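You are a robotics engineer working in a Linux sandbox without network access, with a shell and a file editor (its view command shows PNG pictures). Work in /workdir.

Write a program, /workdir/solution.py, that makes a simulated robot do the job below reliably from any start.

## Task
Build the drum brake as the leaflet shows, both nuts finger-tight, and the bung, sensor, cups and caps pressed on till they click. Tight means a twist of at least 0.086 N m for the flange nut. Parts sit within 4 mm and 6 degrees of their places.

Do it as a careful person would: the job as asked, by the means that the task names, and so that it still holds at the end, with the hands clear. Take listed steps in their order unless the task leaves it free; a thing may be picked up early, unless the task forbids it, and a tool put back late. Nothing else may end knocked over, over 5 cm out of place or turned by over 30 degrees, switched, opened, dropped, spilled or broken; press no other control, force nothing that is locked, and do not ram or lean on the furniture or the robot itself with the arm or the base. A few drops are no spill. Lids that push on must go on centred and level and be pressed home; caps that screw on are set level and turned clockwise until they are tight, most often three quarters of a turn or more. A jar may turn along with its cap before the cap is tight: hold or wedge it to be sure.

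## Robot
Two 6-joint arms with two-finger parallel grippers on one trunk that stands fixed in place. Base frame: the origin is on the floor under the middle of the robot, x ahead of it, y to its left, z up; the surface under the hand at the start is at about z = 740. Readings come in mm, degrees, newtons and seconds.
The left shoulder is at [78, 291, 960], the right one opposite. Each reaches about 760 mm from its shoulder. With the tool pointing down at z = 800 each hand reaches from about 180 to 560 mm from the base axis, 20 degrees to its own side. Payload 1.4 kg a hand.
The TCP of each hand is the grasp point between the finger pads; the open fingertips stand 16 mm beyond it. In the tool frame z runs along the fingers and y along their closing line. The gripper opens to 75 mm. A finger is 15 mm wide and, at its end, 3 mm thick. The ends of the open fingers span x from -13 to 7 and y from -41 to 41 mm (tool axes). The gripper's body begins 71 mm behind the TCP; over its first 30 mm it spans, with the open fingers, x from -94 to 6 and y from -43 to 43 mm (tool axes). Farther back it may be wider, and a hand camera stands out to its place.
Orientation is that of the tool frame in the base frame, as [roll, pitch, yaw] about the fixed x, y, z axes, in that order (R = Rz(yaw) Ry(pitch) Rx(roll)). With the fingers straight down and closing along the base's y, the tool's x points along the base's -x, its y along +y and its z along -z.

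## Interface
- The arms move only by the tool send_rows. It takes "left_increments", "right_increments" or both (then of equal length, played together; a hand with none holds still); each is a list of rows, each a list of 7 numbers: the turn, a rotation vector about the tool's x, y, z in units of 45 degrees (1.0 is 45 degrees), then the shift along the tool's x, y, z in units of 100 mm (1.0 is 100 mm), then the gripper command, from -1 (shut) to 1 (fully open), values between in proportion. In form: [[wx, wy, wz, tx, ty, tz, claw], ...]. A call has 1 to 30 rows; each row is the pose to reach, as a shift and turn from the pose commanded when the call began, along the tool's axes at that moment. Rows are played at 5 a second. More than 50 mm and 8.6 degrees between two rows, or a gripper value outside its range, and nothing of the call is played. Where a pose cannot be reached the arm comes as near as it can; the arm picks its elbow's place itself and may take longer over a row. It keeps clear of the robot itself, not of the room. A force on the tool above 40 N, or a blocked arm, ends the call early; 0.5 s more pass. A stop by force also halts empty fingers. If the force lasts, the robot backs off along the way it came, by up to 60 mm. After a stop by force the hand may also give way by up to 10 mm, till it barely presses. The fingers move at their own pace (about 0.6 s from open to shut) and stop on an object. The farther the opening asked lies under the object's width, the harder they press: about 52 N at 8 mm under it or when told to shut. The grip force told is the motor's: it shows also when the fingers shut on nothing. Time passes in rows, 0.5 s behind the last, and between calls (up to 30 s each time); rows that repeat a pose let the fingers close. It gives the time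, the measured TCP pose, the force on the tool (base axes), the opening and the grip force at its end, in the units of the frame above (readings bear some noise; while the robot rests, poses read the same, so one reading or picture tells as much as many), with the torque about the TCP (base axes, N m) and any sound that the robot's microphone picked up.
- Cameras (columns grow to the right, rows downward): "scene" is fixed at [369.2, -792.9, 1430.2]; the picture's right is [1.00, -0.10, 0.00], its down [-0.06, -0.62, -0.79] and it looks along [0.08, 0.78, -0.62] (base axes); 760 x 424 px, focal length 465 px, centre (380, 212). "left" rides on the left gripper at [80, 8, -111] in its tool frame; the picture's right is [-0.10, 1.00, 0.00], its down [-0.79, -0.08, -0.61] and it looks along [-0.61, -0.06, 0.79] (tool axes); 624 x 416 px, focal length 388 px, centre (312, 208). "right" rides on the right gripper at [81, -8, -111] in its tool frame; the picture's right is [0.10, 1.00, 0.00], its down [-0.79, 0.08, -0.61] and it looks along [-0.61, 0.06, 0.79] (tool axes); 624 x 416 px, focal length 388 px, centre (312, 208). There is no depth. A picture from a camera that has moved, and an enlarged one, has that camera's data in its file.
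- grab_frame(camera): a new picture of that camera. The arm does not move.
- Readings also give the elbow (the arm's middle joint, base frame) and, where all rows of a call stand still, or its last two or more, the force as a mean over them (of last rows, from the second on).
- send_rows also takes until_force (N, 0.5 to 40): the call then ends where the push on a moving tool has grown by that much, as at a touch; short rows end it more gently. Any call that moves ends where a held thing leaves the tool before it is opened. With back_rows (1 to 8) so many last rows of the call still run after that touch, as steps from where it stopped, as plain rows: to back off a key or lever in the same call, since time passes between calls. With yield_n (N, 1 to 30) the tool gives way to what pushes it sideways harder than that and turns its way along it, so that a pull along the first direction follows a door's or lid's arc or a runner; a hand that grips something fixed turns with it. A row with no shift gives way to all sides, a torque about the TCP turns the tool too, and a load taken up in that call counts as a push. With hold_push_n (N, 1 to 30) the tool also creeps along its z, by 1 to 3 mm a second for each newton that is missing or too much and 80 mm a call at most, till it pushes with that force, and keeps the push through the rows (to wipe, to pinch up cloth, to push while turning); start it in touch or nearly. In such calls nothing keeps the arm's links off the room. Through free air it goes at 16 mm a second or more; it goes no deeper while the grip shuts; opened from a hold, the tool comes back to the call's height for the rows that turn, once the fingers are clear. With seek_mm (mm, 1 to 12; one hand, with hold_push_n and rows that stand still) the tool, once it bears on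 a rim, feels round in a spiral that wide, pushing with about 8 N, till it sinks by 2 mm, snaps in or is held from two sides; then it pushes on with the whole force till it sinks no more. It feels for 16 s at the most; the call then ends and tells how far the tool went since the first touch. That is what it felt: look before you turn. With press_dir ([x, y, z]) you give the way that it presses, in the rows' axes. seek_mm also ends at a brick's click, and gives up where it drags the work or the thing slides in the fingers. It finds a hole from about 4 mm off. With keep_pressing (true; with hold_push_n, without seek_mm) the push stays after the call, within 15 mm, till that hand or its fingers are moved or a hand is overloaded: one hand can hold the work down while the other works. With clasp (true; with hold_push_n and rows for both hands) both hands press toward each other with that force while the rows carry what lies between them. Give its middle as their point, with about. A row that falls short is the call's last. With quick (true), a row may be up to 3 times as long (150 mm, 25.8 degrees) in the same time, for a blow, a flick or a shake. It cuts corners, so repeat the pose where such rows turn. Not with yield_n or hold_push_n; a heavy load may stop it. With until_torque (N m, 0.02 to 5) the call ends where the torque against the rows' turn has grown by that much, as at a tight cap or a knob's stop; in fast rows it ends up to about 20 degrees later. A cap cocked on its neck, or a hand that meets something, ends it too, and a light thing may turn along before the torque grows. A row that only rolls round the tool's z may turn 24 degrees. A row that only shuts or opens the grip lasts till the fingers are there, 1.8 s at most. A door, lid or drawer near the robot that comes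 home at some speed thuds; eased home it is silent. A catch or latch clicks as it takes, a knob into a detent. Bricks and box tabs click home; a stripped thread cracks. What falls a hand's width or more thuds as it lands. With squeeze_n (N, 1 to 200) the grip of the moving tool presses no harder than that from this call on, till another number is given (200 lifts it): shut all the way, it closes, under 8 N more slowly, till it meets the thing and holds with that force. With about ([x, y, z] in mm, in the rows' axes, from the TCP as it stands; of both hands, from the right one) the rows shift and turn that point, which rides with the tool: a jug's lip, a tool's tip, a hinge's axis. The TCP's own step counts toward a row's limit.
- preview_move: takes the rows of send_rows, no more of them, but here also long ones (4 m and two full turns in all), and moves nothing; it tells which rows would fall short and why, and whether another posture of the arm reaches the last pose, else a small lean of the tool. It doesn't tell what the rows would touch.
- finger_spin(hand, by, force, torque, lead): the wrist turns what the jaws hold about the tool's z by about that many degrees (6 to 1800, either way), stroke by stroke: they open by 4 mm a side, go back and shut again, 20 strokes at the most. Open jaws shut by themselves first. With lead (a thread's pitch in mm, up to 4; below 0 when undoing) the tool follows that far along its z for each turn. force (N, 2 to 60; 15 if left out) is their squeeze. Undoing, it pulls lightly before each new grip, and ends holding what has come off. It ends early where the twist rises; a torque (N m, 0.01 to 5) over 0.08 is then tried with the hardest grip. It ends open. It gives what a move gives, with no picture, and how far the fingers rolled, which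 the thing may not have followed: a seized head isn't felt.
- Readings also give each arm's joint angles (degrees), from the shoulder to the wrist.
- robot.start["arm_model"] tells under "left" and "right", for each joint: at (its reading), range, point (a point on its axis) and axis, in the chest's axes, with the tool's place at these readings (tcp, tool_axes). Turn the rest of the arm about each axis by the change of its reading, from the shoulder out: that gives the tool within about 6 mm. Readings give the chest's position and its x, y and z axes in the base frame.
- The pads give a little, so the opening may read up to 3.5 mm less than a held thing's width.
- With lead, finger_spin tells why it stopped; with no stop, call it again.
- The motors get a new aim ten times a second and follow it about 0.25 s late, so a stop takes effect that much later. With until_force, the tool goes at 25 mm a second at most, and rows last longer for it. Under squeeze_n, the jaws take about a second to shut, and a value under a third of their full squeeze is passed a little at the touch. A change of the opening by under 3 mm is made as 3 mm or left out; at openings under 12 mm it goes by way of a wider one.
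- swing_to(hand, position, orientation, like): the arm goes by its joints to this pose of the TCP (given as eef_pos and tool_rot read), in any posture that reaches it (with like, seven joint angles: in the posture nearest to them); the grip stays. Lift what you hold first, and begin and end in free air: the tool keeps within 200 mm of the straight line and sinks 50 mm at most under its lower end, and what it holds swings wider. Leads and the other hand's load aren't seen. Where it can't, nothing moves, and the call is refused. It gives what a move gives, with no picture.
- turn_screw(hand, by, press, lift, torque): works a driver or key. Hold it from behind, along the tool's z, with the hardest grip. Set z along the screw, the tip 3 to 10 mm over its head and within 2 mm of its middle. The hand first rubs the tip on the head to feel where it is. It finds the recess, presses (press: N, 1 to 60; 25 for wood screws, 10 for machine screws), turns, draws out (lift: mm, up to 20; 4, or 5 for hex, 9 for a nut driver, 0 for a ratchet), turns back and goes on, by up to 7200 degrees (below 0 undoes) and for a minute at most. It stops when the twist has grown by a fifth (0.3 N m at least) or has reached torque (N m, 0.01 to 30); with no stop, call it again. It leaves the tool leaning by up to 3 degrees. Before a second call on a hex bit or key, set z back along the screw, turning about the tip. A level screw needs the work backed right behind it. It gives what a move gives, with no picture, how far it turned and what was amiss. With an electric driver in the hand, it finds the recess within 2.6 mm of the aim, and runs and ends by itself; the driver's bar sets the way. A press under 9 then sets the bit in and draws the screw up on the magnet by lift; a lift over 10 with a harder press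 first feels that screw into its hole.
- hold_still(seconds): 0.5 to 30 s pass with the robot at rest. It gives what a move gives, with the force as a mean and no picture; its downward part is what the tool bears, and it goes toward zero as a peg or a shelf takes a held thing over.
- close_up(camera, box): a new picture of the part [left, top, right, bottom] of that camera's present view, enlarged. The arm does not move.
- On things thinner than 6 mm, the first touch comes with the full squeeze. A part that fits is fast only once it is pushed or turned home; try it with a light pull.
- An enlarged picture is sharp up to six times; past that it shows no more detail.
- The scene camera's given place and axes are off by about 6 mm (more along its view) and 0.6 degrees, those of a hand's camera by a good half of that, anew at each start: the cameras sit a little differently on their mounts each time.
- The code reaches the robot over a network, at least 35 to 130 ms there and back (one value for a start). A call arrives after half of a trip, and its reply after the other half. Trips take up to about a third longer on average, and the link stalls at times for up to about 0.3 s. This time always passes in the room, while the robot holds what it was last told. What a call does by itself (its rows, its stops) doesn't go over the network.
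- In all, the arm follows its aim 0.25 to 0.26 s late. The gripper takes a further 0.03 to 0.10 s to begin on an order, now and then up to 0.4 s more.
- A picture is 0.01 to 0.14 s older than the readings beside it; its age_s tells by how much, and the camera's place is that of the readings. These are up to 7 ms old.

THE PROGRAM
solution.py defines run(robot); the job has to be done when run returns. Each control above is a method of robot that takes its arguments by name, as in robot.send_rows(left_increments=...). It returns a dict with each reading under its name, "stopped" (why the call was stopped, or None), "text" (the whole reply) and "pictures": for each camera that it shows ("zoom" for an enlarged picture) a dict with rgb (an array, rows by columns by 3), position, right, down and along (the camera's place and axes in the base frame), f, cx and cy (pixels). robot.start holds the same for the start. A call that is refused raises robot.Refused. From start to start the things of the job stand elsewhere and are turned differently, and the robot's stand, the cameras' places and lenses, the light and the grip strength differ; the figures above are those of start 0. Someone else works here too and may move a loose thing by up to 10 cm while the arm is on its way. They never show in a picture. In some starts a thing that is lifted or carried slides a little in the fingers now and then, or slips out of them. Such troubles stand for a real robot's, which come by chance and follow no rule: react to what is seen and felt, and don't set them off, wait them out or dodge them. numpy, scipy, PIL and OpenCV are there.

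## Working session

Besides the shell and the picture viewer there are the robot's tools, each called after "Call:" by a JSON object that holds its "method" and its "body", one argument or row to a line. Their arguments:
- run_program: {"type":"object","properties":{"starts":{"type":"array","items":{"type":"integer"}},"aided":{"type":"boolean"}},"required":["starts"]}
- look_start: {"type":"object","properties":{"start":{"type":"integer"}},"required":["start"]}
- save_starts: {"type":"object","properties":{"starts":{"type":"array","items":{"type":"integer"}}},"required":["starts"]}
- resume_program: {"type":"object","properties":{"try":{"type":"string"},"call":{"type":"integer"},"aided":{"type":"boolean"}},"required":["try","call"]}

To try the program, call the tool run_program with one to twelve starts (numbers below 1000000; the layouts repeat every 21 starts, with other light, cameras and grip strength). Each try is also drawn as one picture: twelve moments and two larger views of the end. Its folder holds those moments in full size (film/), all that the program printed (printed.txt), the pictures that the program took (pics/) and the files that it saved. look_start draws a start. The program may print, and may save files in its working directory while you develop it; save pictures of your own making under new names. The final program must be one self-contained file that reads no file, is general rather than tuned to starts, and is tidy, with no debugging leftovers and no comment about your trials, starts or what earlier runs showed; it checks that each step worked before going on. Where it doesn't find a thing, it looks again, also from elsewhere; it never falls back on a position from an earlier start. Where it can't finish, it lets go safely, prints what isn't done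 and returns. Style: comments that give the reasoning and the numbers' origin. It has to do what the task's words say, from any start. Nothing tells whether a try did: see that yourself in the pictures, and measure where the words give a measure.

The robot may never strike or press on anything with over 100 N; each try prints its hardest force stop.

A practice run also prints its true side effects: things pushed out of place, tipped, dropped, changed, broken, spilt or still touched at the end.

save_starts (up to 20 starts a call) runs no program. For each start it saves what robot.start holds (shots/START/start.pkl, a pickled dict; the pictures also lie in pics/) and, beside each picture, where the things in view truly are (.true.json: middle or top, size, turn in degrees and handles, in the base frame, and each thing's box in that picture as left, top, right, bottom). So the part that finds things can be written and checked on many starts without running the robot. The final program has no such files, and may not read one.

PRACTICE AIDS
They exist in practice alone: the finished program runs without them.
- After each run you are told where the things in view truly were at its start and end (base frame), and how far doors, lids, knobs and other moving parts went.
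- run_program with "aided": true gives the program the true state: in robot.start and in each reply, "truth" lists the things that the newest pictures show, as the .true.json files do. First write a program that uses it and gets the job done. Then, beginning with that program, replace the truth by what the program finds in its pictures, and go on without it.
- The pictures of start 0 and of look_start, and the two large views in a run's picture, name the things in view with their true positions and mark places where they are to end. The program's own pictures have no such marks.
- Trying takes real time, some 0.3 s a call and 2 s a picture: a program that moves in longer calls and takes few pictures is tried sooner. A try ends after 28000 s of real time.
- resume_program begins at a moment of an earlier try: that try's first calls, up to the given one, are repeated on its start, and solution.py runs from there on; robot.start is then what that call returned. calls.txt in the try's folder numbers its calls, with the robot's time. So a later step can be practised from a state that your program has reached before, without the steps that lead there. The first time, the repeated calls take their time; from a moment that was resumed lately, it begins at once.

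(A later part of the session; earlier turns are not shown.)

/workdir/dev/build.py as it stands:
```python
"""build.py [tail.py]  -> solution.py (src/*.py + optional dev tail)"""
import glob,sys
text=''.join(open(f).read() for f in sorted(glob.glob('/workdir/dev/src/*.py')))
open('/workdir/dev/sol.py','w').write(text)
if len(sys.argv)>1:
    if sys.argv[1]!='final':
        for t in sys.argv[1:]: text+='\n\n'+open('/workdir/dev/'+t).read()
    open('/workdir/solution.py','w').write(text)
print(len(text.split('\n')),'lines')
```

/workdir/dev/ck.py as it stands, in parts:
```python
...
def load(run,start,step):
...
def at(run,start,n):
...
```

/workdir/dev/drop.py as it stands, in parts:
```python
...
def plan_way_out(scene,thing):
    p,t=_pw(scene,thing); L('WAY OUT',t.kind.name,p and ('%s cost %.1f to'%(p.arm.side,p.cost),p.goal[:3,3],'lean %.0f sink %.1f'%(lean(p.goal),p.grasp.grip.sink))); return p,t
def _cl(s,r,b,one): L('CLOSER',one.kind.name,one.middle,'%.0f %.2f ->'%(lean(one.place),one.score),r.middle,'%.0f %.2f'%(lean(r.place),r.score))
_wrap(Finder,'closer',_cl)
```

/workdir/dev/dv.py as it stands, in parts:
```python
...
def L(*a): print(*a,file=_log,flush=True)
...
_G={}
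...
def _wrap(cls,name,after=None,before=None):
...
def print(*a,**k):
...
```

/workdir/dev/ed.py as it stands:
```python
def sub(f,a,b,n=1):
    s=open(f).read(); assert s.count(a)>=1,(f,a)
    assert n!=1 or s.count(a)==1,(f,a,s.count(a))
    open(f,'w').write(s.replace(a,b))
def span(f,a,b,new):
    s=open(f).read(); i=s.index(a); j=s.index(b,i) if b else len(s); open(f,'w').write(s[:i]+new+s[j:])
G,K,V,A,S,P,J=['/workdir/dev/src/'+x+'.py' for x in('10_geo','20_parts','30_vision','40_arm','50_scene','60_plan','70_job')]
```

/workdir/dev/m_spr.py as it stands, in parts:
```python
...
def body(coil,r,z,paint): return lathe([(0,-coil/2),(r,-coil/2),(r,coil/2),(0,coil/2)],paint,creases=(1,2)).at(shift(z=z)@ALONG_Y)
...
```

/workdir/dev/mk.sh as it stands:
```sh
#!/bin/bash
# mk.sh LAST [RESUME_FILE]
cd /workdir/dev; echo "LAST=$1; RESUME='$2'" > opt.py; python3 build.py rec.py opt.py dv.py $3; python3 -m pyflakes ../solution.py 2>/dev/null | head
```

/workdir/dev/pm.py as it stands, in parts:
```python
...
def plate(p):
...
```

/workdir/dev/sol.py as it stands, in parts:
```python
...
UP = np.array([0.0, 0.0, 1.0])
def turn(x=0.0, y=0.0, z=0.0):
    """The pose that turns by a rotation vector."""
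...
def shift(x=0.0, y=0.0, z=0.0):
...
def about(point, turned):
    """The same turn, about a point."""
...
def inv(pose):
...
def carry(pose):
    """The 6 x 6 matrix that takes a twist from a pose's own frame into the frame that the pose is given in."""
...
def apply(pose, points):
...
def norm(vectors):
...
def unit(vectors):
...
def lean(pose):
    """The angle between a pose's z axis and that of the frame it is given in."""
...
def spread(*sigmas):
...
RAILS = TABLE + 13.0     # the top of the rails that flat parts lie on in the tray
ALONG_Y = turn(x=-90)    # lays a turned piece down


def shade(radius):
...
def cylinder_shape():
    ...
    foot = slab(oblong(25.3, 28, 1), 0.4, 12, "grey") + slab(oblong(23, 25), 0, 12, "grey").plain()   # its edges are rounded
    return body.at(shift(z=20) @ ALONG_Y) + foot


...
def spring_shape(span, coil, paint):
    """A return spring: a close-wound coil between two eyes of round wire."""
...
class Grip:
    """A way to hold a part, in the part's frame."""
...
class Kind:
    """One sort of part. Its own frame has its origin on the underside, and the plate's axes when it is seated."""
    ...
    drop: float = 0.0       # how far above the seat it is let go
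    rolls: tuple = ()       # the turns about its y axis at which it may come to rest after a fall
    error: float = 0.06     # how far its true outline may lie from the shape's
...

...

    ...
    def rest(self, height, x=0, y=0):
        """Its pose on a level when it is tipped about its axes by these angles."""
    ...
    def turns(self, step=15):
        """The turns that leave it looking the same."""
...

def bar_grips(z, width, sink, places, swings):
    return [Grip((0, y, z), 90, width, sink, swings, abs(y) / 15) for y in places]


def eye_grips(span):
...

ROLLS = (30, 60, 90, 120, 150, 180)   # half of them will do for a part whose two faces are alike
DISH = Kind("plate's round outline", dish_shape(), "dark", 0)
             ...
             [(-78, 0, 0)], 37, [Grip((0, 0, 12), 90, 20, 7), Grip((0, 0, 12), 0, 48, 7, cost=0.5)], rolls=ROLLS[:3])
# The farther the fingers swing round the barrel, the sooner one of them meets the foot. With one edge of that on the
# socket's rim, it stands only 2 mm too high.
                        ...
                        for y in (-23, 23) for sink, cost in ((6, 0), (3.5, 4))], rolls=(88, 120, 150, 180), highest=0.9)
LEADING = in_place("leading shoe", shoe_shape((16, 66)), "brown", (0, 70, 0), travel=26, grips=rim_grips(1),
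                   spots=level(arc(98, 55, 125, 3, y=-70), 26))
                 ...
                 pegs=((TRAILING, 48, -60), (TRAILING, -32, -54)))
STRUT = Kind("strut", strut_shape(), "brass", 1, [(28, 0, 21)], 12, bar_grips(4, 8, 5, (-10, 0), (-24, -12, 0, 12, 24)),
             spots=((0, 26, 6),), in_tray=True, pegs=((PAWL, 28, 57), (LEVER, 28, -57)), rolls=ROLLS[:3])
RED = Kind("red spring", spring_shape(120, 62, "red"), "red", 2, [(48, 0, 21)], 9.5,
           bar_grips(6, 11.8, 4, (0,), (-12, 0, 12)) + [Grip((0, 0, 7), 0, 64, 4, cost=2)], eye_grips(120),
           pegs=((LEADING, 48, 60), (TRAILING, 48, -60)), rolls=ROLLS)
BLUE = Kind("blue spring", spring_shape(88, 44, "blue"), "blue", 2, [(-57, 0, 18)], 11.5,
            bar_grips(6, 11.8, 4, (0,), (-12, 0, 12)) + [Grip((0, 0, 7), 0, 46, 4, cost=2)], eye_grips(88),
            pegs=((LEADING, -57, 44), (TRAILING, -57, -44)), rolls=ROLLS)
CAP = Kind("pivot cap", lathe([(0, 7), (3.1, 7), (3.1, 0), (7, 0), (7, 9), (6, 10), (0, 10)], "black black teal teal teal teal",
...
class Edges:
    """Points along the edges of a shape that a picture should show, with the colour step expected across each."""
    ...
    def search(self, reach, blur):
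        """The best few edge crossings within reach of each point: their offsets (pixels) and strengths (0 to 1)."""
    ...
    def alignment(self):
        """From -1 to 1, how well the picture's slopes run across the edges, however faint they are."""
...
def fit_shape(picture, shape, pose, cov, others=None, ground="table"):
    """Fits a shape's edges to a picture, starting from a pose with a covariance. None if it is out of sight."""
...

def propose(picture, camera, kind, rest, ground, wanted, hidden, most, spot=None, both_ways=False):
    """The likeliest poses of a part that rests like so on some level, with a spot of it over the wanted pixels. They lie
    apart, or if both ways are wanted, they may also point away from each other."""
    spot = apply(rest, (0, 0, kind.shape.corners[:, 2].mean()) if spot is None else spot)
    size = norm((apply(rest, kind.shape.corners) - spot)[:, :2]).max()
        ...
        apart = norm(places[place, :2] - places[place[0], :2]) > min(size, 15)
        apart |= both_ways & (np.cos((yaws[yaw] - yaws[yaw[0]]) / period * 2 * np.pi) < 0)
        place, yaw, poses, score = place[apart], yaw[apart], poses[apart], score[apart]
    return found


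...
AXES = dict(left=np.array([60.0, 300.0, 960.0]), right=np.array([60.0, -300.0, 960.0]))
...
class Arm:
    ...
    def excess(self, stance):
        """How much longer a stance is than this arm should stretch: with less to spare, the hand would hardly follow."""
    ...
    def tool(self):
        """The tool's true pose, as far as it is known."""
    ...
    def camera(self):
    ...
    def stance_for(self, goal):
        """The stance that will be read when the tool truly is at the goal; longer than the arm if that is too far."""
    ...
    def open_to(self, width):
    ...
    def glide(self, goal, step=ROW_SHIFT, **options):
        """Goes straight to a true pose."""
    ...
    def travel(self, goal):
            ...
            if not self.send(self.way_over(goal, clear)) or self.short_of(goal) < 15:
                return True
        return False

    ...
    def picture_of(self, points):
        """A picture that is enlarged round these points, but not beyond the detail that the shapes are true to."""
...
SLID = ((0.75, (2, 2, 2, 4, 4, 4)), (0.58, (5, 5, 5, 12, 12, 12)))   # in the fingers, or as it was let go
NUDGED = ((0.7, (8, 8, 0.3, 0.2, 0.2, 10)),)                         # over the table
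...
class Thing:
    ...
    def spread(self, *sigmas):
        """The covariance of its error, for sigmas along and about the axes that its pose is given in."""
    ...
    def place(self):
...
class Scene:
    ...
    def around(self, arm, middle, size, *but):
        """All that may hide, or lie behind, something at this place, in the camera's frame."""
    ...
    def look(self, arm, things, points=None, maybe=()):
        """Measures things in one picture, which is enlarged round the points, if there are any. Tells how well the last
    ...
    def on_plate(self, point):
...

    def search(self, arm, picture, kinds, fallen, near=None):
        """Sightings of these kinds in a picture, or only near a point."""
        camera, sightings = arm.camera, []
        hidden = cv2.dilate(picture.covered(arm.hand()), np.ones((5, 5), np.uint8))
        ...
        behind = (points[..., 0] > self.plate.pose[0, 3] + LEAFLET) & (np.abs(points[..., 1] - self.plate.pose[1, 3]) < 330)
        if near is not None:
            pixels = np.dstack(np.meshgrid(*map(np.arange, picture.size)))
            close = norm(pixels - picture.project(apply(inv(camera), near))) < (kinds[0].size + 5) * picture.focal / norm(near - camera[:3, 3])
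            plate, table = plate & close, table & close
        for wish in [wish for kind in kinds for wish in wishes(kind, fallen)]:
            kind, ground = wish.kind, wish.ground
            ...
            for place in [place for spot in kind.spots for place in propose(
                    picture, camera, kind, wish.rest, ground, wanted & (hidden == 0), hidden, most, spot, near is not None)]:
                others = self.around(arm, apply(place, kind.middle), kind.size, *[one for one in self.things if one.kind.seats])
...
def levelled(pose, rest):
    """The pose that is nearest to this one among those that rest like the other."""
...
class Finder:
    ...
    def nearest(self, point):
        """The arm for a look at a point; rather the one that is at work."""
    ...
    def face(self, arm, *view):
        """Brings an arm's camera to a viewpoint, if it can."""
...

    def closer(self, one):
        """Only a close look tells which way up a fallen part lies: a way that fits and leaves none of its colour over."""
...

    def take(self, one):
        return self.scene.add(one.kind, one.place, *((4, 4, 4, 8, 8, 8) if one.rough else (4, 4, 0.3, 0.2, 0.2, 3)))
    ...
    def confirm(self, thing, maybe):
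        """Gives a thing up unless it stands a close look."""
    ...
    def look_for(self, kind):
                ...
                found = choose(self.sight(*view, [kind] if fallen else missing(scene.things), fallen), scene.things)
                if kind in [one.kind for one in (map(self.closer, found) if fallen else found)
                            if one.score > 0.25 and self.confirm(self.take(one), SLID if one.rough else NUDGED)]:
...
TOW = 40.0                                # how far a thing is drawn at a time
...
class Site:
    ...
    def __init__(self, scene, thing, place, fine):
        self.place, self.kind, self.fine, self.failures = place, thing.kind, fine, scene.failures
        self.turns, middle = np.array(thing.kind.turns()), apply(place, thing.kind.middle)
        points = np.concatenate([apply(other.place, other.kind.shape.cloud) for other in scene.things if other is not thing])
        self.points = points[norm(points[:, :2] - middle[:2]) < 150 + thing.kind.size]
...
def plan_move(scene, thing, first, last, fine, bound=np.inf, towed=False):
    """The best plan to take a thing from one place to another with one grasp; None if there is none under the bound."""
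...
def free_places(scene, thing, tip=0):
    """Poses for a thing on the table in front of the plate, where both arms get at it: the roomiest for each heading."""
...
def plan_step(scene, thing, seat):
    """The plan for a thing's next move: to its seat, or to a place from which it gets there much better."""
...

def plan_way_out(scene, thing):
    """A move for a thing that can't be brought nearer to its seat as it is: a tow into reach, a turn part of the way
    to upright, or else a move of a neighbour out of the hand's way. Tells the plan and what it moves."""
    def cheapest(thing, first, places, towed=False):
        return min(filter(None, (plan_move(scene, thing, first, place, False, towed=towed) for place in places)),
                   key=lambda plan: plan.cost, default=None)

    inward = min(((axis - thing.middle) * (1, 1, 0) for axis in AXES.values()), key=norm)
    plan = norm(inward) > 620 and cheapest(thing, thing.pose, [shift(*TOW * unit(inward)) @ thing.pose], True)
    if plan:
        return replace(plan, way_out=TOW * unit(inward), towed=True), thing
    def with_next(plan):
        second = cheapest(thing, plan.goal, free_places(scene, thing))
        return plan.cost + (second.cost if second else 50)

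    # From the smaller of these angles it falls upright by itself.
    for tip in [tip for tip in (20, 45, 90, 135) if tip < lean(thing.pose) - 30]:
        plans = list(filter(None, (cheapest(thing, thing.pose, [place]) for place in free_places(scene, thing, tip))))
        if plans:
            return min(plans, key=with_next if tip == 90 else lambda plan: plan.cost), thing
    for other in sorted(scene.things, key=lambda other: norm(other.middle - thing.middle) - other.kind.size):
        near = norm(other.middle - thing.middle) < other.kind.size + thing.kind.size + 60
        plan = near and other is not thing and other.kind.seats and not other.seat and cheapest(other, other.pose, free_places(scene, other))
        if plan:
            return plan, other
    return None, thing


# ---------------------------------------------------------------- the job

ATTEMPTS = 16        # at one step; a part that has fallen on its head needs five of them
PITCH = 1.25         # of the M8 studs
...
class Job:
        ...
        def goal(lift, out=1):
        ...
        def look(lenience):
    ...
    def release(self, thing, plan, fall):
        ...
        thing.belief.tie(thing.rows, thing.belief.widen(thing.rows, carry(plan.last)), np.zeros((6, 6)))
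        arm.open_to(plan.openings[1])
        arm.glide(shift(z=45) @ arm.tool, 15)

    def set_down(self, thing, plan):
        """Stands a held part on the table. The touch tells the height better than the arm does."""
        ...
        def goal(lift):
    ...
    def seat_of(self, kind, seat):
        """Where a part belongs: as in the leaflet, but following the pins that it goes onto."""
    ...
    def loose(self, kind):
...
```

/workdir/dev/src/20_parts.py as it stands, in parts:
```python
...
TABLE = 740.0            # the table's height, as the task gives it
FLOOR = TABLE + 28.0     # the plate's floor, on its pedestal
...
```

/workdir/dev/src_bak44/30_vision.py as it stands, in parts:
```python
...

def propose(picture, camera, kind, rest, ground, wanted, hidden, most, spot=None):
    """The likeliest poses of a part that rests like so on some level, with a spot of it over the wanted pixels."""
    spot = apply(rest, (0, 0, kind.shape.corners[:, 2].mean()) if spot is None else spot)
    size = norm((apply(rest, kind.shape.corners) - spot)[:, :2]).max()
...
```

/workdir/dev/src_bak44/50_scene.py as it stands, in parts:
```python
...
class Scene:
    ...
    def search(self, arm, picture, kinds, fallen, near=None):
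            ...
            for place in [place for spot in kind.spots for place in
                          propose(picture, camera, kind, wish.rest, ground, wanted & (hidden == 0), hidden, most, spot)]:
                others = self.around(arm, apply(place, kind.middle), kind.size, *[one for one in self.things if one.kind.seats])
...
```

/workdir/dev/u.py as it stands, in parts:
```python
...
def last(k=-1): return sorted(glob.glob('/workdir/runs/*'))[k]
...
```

View /workdir/v/a.png

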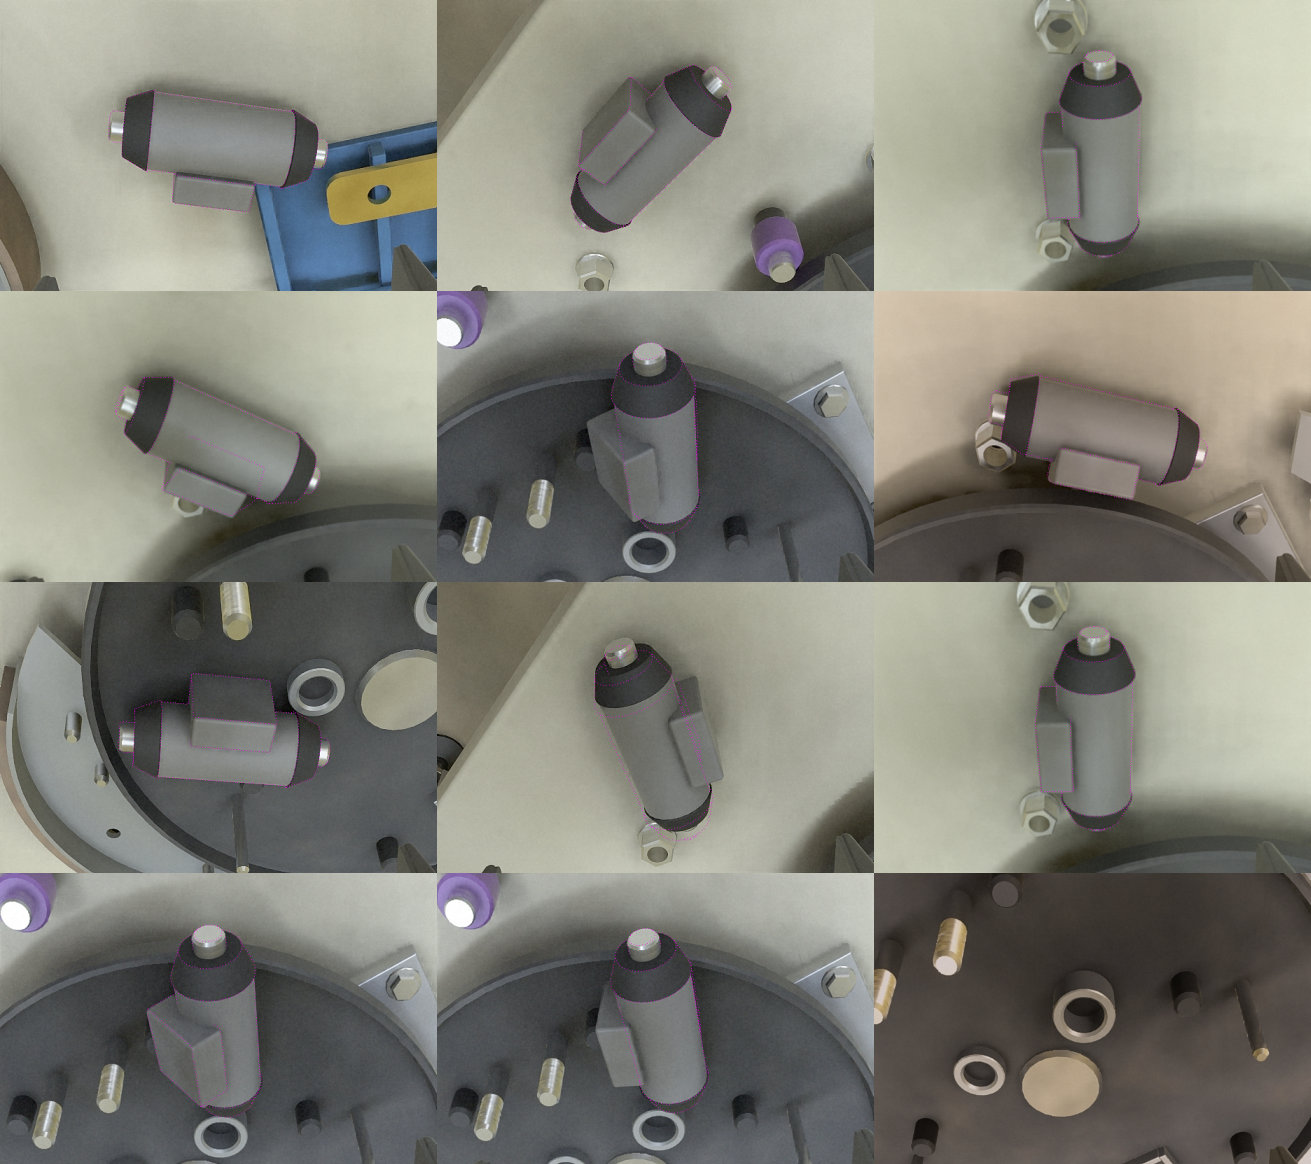

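```bash
cd /workdir/dev; cat > h3.py <<'E'
from ck import *
import sys
CASES=[(47,21,69,(526,292,753),-106,88),(47,21,114,(499,-17,781),-140,88),(47,21,140,(343,35,753),-90,88),(47,21,200,(340,16,753),-33,88),(47,33,101,(385,87,753),-37,88),(47,33,118,(388,90,753),-37,88),(47,33,137,(395,74,753),-37,88),
 (47,50,84,(463,92,787),-27,126),(47,50,102,(465,95,787),-27,119),(47,50,122,(465,92,785),-22,83),(47,35,94,(439,121,755),45,124),(47,35,98,(439,121,755),45,124),(46,57,168,(452,231,753),0,88),(46,57,170,(452,231,753),0,88)]
kind=CYLINDER
for run,st,n,c,yaw,tilt in CASES[int(sys.argv[1])::2]:
    job,arm,pic=at(run,st,n); sc=job.scene; c=np.array(c,float)
    sc.things=[t for t in sc.things if t.kind is not CYLINDER]
    ss=sc.search(arm,pic,[CYLINDER],True,c)
    if not ss: continue
    one=min((s for s in ss if s.score>0.6*max(x.score for x in ss)),key=lambda s:lean(s.place))   # a wrong one if there is any
    cam=arm.camera; ray=one.middle-cam[:3,3]; level_=FLOOR if sc.on_plate(one.middle) else TABLE
    others=sc.around(arm,one.middle,kind.size); rows=[]; t=time.time()
    for a in range(0,360,20):
        p=one.place@about(20*UP,turn(y=a))
        p=shift(*ray*(level_-apply(p,kind.shape.corners)[:,2].min())/ray[2])@p
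        f=fit_shape(pic,kind.shape,inv(cam)@p,carry(shift(z=20))@spread(3,3,3,4,8,4)@carry(shift(z=20)).T,others)
        e=Edges(pic,kind.shape,f.pose,others,600); n_=len(e)*e.gap
        rows.append((lean(cam@f.pose),f.quality,e.alignment(),n_,(apply(cam@f.pose,kind.middle)-c).round(),len(f.edges)*f.edges.gap))
    def show(key):
        r=sorted(rows,key=key,reverse=True); b=r[0]; o=next(x for x in r if abs(x[0]-b[0])>15)
        return '%3.0f (%.2f vs %3.0f)'%(b[0],key(o)/key(b),o[0])
    b=max(rows,key=lambda r:r[2]*r[3])
    print(st,n,'true',tilt,'q',show(lambda r:r[1]),'ql',show(lambda r:r[1]*r[5]),'al',show(lambda r:r[2]),'all',show(lambda r:r[2]*r[3]),'q%.2f a%.2f'%b[1:3],b[4],'%.0fs'%(time.time()-t))
E
python3 h3.py 0 > /tmp/a0.txt & python3 h3.py 1; wait; cat /tmp/a0.txt
```

```text
21 114 true 88 q  86 (0.94 vs  45) ql  86 (0.83 vs 113) al  86 (0.98 vs  45) all  90 (0.85 vs 113) q0.76 a0.79 [-2.  1.  1.] 2s
21 200 true 88 q  85 (0.94 vs  15) ql  85 (0.92 vs 124) al  85 (0.95 vs  15) all  85 (0.87 vs 124) q0.77 a0.84 [-2.  1.  0.] 2s
33 118 true 88 q  88 (0.81 vs  38) ql  88 (0.88 vs 151) al  88 (0.81 vs   4) all  88 (0.85 vs 151) q0.75 a0.81 [-0. -1.  3.] 2s
50 84 true 126 q 126 (0.91 vs  10) ql 126 (0.79 vs 149) al 126 (0.90 vs  10) all 126 (0.75 vs  73) q0.75 a0.80 [ 0. -0.  0.] 2s
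50 122 true 83 q  82 (0.95 vs   9) ql  82 (0.92 vs 145) al  82 (0.96 vs   9) all  82 (0.90 vs   9) q0.76 a0.79 [ 1.  1. -1.] 2s
57 170 true 88 q  90 (0.93 vs  41) ql  90 (0.98 vs 149) al  13 (0.94 vs 101) all  13 (0.88 vs 101) q0.67 a0.82 [ 1. -1. -2.] 2s
21 69 true 88 q  91 (0.97 vs  36) ql  91 (0.99 vs 146) al  36 (0.97 vs  91) all 146 (0.99 vs  91) q0.69 a0.72 [ 1. -1.  3.] 2s
21 140 true 88 q  88 (0.97 vs  24) ql  88 (0.95 vs 117) al  88 (0.94 vs  24) all  88 (0.90 vs 117) q0.76 a0.81 [-4. -1.  0.] 2s
33 101 true 88 q   2 (1.00 vs  37) ql 150 (0.99 vs  37) al   2 (0.92 vs  24) all 150 (1.00 vs  24) q0.56 a0.58 [ 5. -2.  2.] 2s
33 137 true 88 q  33 (0.95 vs  90) ql 145 (0.97 vs  12) al  33 (1.00 vs  12) all 145 (0.99 vs  12) q0.54 a0.60 [-1.  1.  6.] 2s
50 102 true 119 q  10 (0.99 vs 118) ql 118 (0.87 vs  65) al 118 (0.99 vs  10) all 118 (0.84 vs  10) q0.70 a0.79 [-0.  0. -0.] 2s
35 94 true 124 q  36 (0.84 vs  65) ql  36 (0.74 vs  65) al  36 (0.65 vs  65) all  36 (0.58 vs  65) q0.19 a0.21 [32. -9. 37.] 2s
57 168 true 88 q  91 (0.98 vs  53) ql   6 (0.99 vs  91) al  53 (0.93 vs   6) all   6 (0.95 vs  53) q0.68 a0.79 [ 1. -2. -2.] 3s
```

```bash
cd /workdir/dev; cat > h3.py <<'E'
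from ck import *
import sys,os
CASES=[(47,21,69,(526,292,753),-106,88),(47,21,114,(499,-17,781),-140,88),(47,21,140,(343,35,753),-90,88),(47,21,200,(340,16,753),-33,88),(47,33,101,(385,87,753),-37,88),(47,33,118,(388,90,753),-37,88),(47,33,137,(395,74,753),-37,88),
 (47,50,84,(463,92,787),-27,126),(47,50,102,(465,95,787),-27,119),(47,50,122,(465,92,785),-22,83),(47,35,94,(439,121,755),45,124),(47,35,98,(439,121,755),45,124),(46,57,168,(452,231,753),0,88),(46,57,170,(452,231,753),0,88),
 (47,21,71,(526,292,753),-106,88),(47,21,73,(526,292,753),-106,88),(47,21,116,(499,-17,781),-140,88),(47,21,142,(343,35,753),-90,88),(47,21,144,(343,35,753),-90,88),(47,21,202,(340,16,753),-33,88),(47,21,204,(340,16,753),-33,88),
 (47,33,103,(385,87,753),-37,88),(47,33,105,(385,87,753),-37,88),(47,50,86,(463,92,787),-27,126),(47,50,88,(463,92,787),-27,126),(47,50,124,(465,92,785),-22,83),(47,50,126,(465,92,785),-22,83)]
kind=CYLINDER
for run,st,n,c,yaw,tilt in CASES[int(sys.argv[1])::2]:
    job,arm,pic=at(run,st,n); sc=job.scene; c=np.array(c,float)
    sc.things=[t for t in sc.things if t.kind is not CYLINDER]
    fn='/tmp/one_%d_%d.pkl'%(st,n)
    if not os.path.exists(fn):
        ss=[s for s in sc.search(arm,pic,[CYLINDER],True,c) if norm(s.middle-c)<12]
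        pickle.dump(ss and min((s for s in ss if s.score>0.6*max(x.score for x in ss)),key=lambda s:lean(s.place)).place.tolist(),open(fn,'wb'))
    place=np.array(pickle.load(open(fn,'rb')))
    if not len(place): continue
    mid=apply(place,kind.middle)
    cam=arm.camera; ray=mid-cam[:3,3]; level_=FLOOR if sc.on_plate(mid) else TABLE
    others=sc.around(arm,mid,kind.size); rows=[]; t=time.time()
    C=lambda *s:carry(shift(z=20))@spread(*s)@carry(shift(z=20)).T
    for sig,angles in (((3,3,3,4,8,4),range(0,360,40)),((.7,.7,.7,1,7,1),range(0,360,20))):
      for a in angles:
        p=place@about(20*UP,turn(y=a))
        if sig[0]>1: p=shift(*ray*(level_-apply(p,kind.shape.corners)[:,2].min())/ray[2])@p
        f=fit_shape(pic,kind.shape,inv(cam)@p,C(*sig),others)
        if not f: continue
        e=Edges(pic,kind.shape,f.pose,others,600); n_=len(e)*e.gap
        rows.append((lean(cam@f.pose),f.quality,e.alignment(),n_,(apply(cam@f.pose,kind.middle)-c).round(),len(f.edges)*f.edges.gap,cam@f.pose))
      place=max(rows,key=lambda r:r[1])[6]
    def show(key):
        r=sorted(rows,key=key,reverse=True); b=r[0]; o=next(x for x in r if abs(x[0]-b[0])>15)
        return '%3.0f%s(%.2f vs %3.0f)'%(b[0],' *'[int(abs(b[0]-tilt)>10)],key(o)/key(b),o[0])
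    b=max(rows,key=lambda r:r[1]*r[5])
    print(st,'%3d'%n,'true %3d'%tilt,'q',show(lambda r:r[1]),'ql',show(lambda r:r[1]*r[5]),'qql',show(lambda r:r[1]**2*r[5]),'qal',show(lambda r:r[1]*r[2]*r[3]),'q%.2f a%.2f'%b[1:3],b[4])
E
python3 h3.py 0 > /tmp/a0.txt & python3 h3.py 1; wait; cat /tmp/a0.txt
```

```text
21 114 true  88 q  86 (0.93 vs  26) ql  86 (0.85 vs 110) qql  86 (0.71 vs  26) qal  86 (0.73 vs  48) q0.80 a0.79 [-2.  1.  1.]
21 200 true  88 q  85 (0.94 vs  15) ql  85 (0.93 vs 150) qql  85 (0.82 vs  15) qal  85 (0.75 vs  15) q0.77 a0.84 [-2.  1.  0.]
33 118 true  88 q  88 (0.87 vs  12) ql  88 (0.88 vs 151) qql  88 (0.70 vs  38) qal  88 (0.75 vs  12) q0.75 a0.81 [-1. -1.  3.]
50  84 true 126 q 126 (0.92 vs  10) ql 126 (0.84 vs 170) qql 126 (0.69 vs 170) qal 126 (0.66 vs  66) q0.75 a0.80 [ 0. -0.  0.]
50 122 true  83 q  82 (0.94 vs   9) ql  82 (0.93 vs 144) qql  82 (0.82 vs   9) qal  82 (0.83 vs   9) q0.77 a0.80 [ 1.  1. -1.]
57 170 true  88 q  90 (0.94 vs  41) ql 146*(0.98 vs 101) qql  90 (0.89 vs  22) qal 101*(0.98 vs  22) q0.61 a0.65 [-1. -1.  3.]
21  73 true  88 q  90 (0.99 vs  32) ql  90 (0.98 vs 148) qql  90 (0.84 vs   6) qal  90 (0.99 vs  32) q0.72 a0.76 [ 2. -1. -1.]
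21 142 true  88 q  88 (0.92 vs  14) ql  88 (0.94 vs 151) qql  88 (0.75 vs 151) qal  88 (0.72 vs  14) q0.77 a0.83 [-4. -2. -0.]
21 202 true  88 q  86 (0.97 vs  30) ql  86 (0.93 vs 115) qql  86 (0.90 vs  30) qal  86 (0.84 vs  25) q0.76 a0.84 [-3. -3.  3.]
33 103 true  88 q  88 (0.92 vs   7) ql  88 (0.93 vs   7) qql  88 (0.84 vs   7) qal  88 (0.99 vs   7) q0.72 a0.78 [ 2. -4.  2.]
50  86 true 126 q 124 (0.95 vs  16) ql 124 (0.99 vs 166) qql 124 (0.86 vs 166) qal 124 (0.89 vs 166) q0.73 a0.79 [ 0. -0. -2.]
50 124 true  83 q  85 (0.99 vs  19) ql  85 (0.91 vs  19) qql  85 (0.89 vs  19) qal  85 (0.94 vs  19) q0.78 a0.84 [ 0.  0. -1.]
21  69 true  88 q  90 (0.98 vs  36) ql  90 (0.98 vs 146) qql  90 (0.94 vs  36) qal  36*(0.97 vs  90) q0.79 a0.82 [ 2. -2. -0.]
21 140 true  88 q  88 (0.97 vs  27) ql  88 (0.95 vs 117) qql  88 (0.90 vs  27) qal  88 (0.86 vs  25) q0.76 a0.81 [-3. -1.  0.]
33 101 true  88 q  87 (0.89 vs   3) ql  87 (0.88 vs 150) qql  87 (0.76 vs  19) qal  87 (0.78 vs  19) q0.75 a0.81 [ 3. -4. -0.]
33 137 true  88 q  34*(0.92 vs  90) ql 145*(0.96 vs  12) qql  37*(0.96 vs  12) qal  34*(0.96 vs  90) q0.55 a0.61 [-2.  1.  6.]
50 102 true 119 q  11*(0.99 vs 118) ql 118 (0.86 vs  65) qql 118 (0.85 vs  11) qal 118 (0.86 vs  11) q0.71 a0.78 [-0. -0. -1.]
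35  94 true 124 q 121 (0.89 vs  10) ql 121 (0.98 vs 174) qql 121 (0.85 vs   7) qal 121 (0.78 vs  10) q0.67 a0.83 [ 2. -0.  1.]
57 168 true  88 q  91 (0.97 vs  46) ql   6*(0.99 vs  91) qql  91 (0.92 vs  46) qal   6*(1.00 vs  50) q0.69 a0.79 [ 1. -2. -3.]
21  71 true  88 q  91 (0.90 vs  40) ql  91 (1.00 vs 151) qql  91 (0.86 vs 151) qal  91 (0.91 vs  40) q0.80 a0.78 [ 1. -2. -0.]
21 116 true  88 q  86 (0.96 vs  48) ql  86 (0.93 vs 109) qql  86 (0.82 vs  48) qal  86 (0.81 vs  50) q0.79 a0.78 [-3.  0. -0.]
21 144 true  88 q  88 (0.97 vs  42) ql  88 (0.87 vs 146) qql  88 (0.83 vs  42) qal  88 (0.74 vs  42) q0.74 a0.86 [-4.  0.  1.]
21 204 true  88 q  86 (0.89 vs   5) ql  86 (0.89 vs 150) qql  86 (0.72 vs  14) qal  86 (0.70 vs  14) q0.78 a0.81 [-3. -1.  2.]
33 105 true  88 q  87 (0.91 vs  21) ql  87 (0.89 vs 123) qql  87 (0.77 vs  21) qal  87 (0.77 vs  21) q0.77 a0.83 [ 2. -1.  3.]
50  88 true 126 q 125 (0.95 vs  24) ql 125 (0.76 vs 142) qql 125 (0.72 vs  24) qal 125 (0.74 vs  24) q0.73 a0.76 [-0.  1. -0.]
50 126 true  83 q  83 (0.95 vs  21) ql  83 (0.92 vs 144) qql  83 (0.84 vs  21) qal  83 (0.78 vs  21) q0.73 a0.82 [-0.  0. -0.]
```

```bash
cd /workdir/dev; python3 - <<'E'
from ed import *
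F='/workdir/dev/src/55_find.py'
# ---- vision: drop the near search
sub(V,'''def propose(picture, camera, kind, rest, ground, wanted, hidden, most, spot=None, both_ways=False):
    """The likeliest poses of a part that rests like so on some level, with a spot of it over the wanted pixels. They lie
    apart, or if both ways are wanted, they may also point away from each other."""
''','''def propose(picture, camera, kind, rest, ground, wanted, hidden, most, spot=None):
    """The likeliest few poses of a part that rests like so on some level, with a spot of it over the wanted pixels."""
''')
sub(V,'''        apart |= both_ways & (np.cos((yaws[yaw] - yaws[yaw[0]]) / period * 2 * np.pi) < 0)
''','')
sub(S,'''    def search(self, arm, picture, kinds, fallen, near=None):
        """Sightings of these kinds in a picture, or only near a point."""
''','''    def search(self, arm, picture, kinds, fallen):
        """Sightings of these kinds in a picture."""
''')
span(S,"        if near is not None:\n","        for wish in [wish for kind in kinds","")
sub(S,"hidden, most, spot, near is not None)]:","hidden, most, spot)]:")
span(F,"    def closer(self, one):","    def take(self, one):",'''    def unrolled(self, one):
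        """How far a fallen cylinder has rolled shows only on its foot, in a close look. A wrong roll may fit just as well
        with the foot hidden, so it also counts how many edges it explains."""
        scene, arm, shape = self.scene, self.nearest(one.middle), CYLINDER.shape
        self.face(arm, one.middle, 250, 10, 20 * (scene.views % 3 - 1))   # from another side each time
        scene.look(arm, [scene.plate])
        picture, others = arm.picture_of(apply(one.place, shape.corners)), scene.around(arm, one.middle, CYLINDER.size)
        ray, ground = one.middle - arm.camera[:3, 3], FLOOR if scene.on_plate(one.middle) else TABLE

        def grounded(place):
            return shift(*ray * (ground - apply(place, shape.corners)[:, 2].min()) / ray[2]) @ place

        def rolled(place, step):
            return [place @ about(BARREL, turn(y=roll)) for roll in range(0, 360, step)]

        def best(places, *sigmas):
            cov = carry(shift(*BARREL)) @ spread(*sigmas) @ carry(shift(*BARREL)).T
            fits = filter(None, (fit_shape(picture, shape, inv(arm.camera) @ place, cov, others) for place in places))
            fit = max(fits, key=lambda fit: fit.quality ** 2 * len(fit.edges) * fit.edges.gap, default=None)
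            return arm.camera @ fit.pose if fit else one.place

        place = best(map(grounded, rolled(one.place, 30)), 4, 4, 4, 4, 8, 4)
        place = grounded(best(rolled(place, 20), 0.7, 0.7, 0.7, 1, 7, 1))
        for flat in [levelled(place, CYLINDER.rest(TABLE, y=side * CYLINDER.rolls[0])) for side in (0, 1, -1)]:
            if norm(apply(place - flat, shape.corners)).max() < 3:
                return replace(one, place=flat, rough=False)
        return replace(one, place=place, rough=True)

''')
span(F,"                if kind in [one.kind for one in (map(self.closer","                    return True\n        return False",'''                found = [self.unrolled(one) for one in found] if fallen and kind is CYLINDER else found
                if kind in [one.kind for one in found if self.confirm(self.take(one), SLID if one.rough else NUDGED)]:
''')
# ---- parts
sub(K,'''ALONG_Y = turn(x=-90)    # lays a turned piece down
''','''ALONG_Y = turn(x=-90)    # lays a turned piece down
BARREL = 20.0 * UP       # the middle of the wheel cylinder's barrel, over its foot
''')
sub(K,"return body.at(shift(z=20) @ ALONG_Y) + foot","return body.at(shift(*BARREL) @ ALONG_Y) + foot")
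span(K,"# The farther the fingers swing round","LEADING = in_place",'''# The arms reach its socket only with the fingers swung round the barrel, and the farther they swing, the sooner one of
# them meets the foot. So it goes in leaning a little, which allows for a deeper grip. With one edge of the foot on the
# socket's rim, it stands only 2 mm too high.
CYLINDER = Kind("wheel cylinder", cylinder_shape(), "grey", 2, [(72, 0, 0)], 4.9,
                [Grip(BARREL, 90, 26, sink, (-swing, swing), cost)
                 for swing, sink, cost in ((2, 9, 0), (10, 5.6, 0.5), (15, 4.4, 4), (20, 3.3, 8))],
                [Grip((0, y, 20), 90, 23, 4, ALL_ROUND) for y in (-35, 35)],   # on a boot
                [Grip((0, y, 20), 90, 26, sink, ALL_ROUND, cost)               # beside the foot
                 for y in (-23, 23) for sink, cost in ((6, 0), (3.5, 4))],
                leans=(0, -5, 5), rolls=(88, 135), highest=0.9)
''')
sub(K,'''ROLLS = (30, 60, 90''','''ALL_ROUND = range(-180, 180, 10)
ROLLS = (30, 60, 90''')
sub(K,'''    rolls: tuple = ()  ''','''    leans: tuple = (0,)     # the turns about its y axis at which it may be put on its seat
    rolls: tuple = ()  ''')
sub(K,'''RED = Kind("red spring", spring_shape(120, 62, "red"), "red", 2, [(48, 0, 21)], 9.5,
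           bar_grips(6, 11.8, 4, (0,), (-12, 0, 12)) + [Grip((0, 0, 7), 0, 64, 4, cost=2)], eye_grips(120),
''','''RED = Kind("red spring", spring_shape(120, 62, "red"), "red", 2, [(48, 0, 21)], 9.5, coil_grips(64), eye_grips(120),
''')
sub(K,'''BLUE = Kind("blue spring", spring_shape(88, 44, "blue"), "blue", 2, [(-57, 0, 18)], 11.5,
            bar_grips(6, 11.8, 4, (0,), (-12, 0, 12)) + [Grip((0, 0, 7), 0, 46, 4, cost=2)], eye_grips(88),
''','''BLUE = Kind("blue spring", spring_shape(88, 44, "blue"), "blue", 2, [(-57, 0, 18)], 11.5, coil_grips(46), eye_grips(88),
''')
sub(K,'''def bar_grips(z, width, sink, places, swings):
    return [Grip((0, y, z), 90, width, sink, swings, abs(y) / 15) for y in places]
''','''def coil_grips(length):
    return [Grip((0, 0, 6), 90, 11.8, 5), Grip((0, 0, 6), 90, 11.8, 4, (-12, 0, 12), 0.3), Grip((0, 0, 7), 0, length, 4, cost=2.3)]
''')
sub(K,'''[(28, 0, 21)], 12, bar_grips(4, 8, 5, (-10, 0), (-24, -12, 0, 12, 24)),
''','''[(28, 0, 21)], 12,
             [Grip((0, y, 4), 90, 8, 5, (-24, -12, 0, 12, 24), abs(y) / 15) for y in (-10, 0)],
''')
# ---- plan
sub(P,'''        self.turns, middle = np.array(thing.kind.turns()), apply(place, thing.kind.middle)
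''','''        self.turns = np.array([turn(y=tip) @ turned for tip in (self.kind.leans if fine else (0,)) for turned in self.kind.turns()])
        middle = apply(place, thing.kind.middle)
''')
span(P,"def plan_way_out(scene, thing):",None,'''def plan_way_out(scene, thing):
    """A move for a thing that can't be brought nearer to its seat as it is: a turn part of the way to upright, a tow into
    reach or away from the plate's rim, or else a move of a neighbour out of the way. Tells the plan and what it moves."""
    def cheapest(thing, first, places, towed=False):
        return min(filter(None, (plan_move(scene, thing, first, place, False, towed=towed) for place in places)),
                   key=lambda plan: plan.cost, default=None)

    def with_next(plan):
        second = cheapest(thing, plan.goal, free_places(scene, thing))
        return plan.cost + (second.cost if second else 50)

    # From the smaller of these angles it falls upright by itself; on its side it may at least get to a better place.
    for tip in [tip for tip, least in ((20, 50), (45, 75), (90, 60), (135, 165)) if lean(thing.pose) > least]:
        plans = list(filter(None, (cheapest(thing, thing.pose, [place]) for place in free_places(scene, thing, tip))))
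        if plans:
            return min(plans, key=with_next if tip == 90 else lambda plan: plan.cost), thing
    inward = min(((axis - thing.middle) * (1, 1, 0) for axis in AXES.values()), key=norm)
    outward = (thing.middle - scene.plate.pose[:3, 3]) * (1, 1, 0)
    for way, needed in ((inward, norm(inward) > 620), (outward, 113 < norm(outward) < 150)):
        plan = needed and cheapest(thing, thing.pose, [shift(*TOW * unit(way)) @ thing.pose], True)
        if plan:
            return replace(plan, way_out=TOW * unit(way), towed=True), thing
    for other in sorted(scene.things, key=lambda other: norm(other.middle - thing.middle) - other.kind.size):
        near = norm(other.middle - thing.middle) < other.kind.size + thing.kind.size + 60
        if near and other is not thing and other.kind.seats and not other.seat:
            plan = cheapest(other, other.pose, [place for place in free_places(scene, other)
                                                if norm(apply(place, other.kind.middle) - other.middle) > 40])
            if plan:
                return plan, other
    return None, thing
''')
sub(J,'''        arm.open_to(plan.openings[1])
        arm.glide(shift(z=45)''','''        arm.open_to(plan.openings[1])
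        if abs(arm.tool[2, 1]) > 0.45:   # the lower finger lies under it
            arm.glide(arm.tool @ shift(z=-20), 10)
        arm.glide(shift(z=45)''')
sub('drop.py','''def _cl(s,r,b,one): L('CLOSER',one.kind.name,one.middle,'%.0f %.2f ->'%(lean(one.place),one.score),r.middle,'%.0f %.2f'%(lean(r.place),r.score))
_wrap(Finder,'closer',_cl)''','''def _cl(s,r,b,one): L('CLOSER',one.kind.name,one.middle,'%.0f %.2f ->'%(lean(one.place),one.score),r.middle,'%.0f'%lean(r.place),r.rough)
_wrap(Finder,'unrolled',_cl)
def _rel(s,r,b,t,p,f):
    for x in _G['robot'].last.get('truth') or []:
        if 'cylinder' in x['name']: L('   TRUTH after release',x['centre'],x['yaw'],x['tilt'])
_wrap(Job,'release',_rel)''')
E
grep -n "bar_grips" src/*; python3 build.py; python3 chk.py | grep -v "unused local\|unused def __"
cat > h5.py <<'E'
from ck import *
import sol
for run,s in ((44,21),(44,33),(44,35),(44,44),(46,50),(46,52),(46,58),(46,43),(46,46),(46,47),(44,38),(44,48)):
    job=load(run,s,3); sc=job.scene; t=job.loose(CYLINDER)[0]; goal=job.seat_of(CYLINDER,CYLINDER.seats[0]); out=[]
    t0=time.time(); p=plan_step(sc,t,goal)
    print(s,'%.1f %s sink %.1f lean %.0f tool %.0f ex%.0f'%(p.cost,p.arm.side[0],p.grasp.grip.sink,lean(p.last),180-lean(p.goal@p.last@p.grasp.tool),p.arm.excess(p.arm.stance_for(p.goal@p.last@p.grasp.tool))),'' if p.goal is goal else 'RELAY','%.0fs'%(time.time()-t0))
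E
python3 h5.py
```

```text
2241 lines
21 5.4 l sink 5.6 lean 5 tool 25 ex-9  3s
33 4.5 l sink 9.0 lean 0 tool 4 ex-68 RELAY 4s
35 4.9 l sink 5.6 lean 5 tool 25 ex-12  2s
44 3.1 l sink 5.6 lean 5 tool 22 ex-27  2s
50 3.3 l sink 5.6 lean 5 tool 22 ex-23  2s
52 2.9 l sink 5.6 lean 5 tool 22 ex-29  2s
58 3.8 l sink 5.6 lean 5 tool 22 ex-19  2s
43 3.1 l sink 5.6 lean 5 tool 22 ex-27  2s
46 3.2 l sink 5.6 lean 5 tool 22 ex-25  2s
47 3.3 l sink 5.6 lean 5 tool 22 ex-24  2s
38 4.2 l sink 5.6 lean 5 tool 22 ex-12  2s
48 3.3 l sink 5.6 lean 5 tool 22 ex-24  2s
```

```bash
cd /workdir/dev; cp -r src src_bak47; cat > dcfg.py <<'E'
SEED=1; ONLY=[3]; SHARE=0.85
def TIMES(step,rng): return 2
E
cat dcfg.py drop.py > dtail.py; ./mk.sh 20 "" dtail.py
```

```text
2391 lines
```

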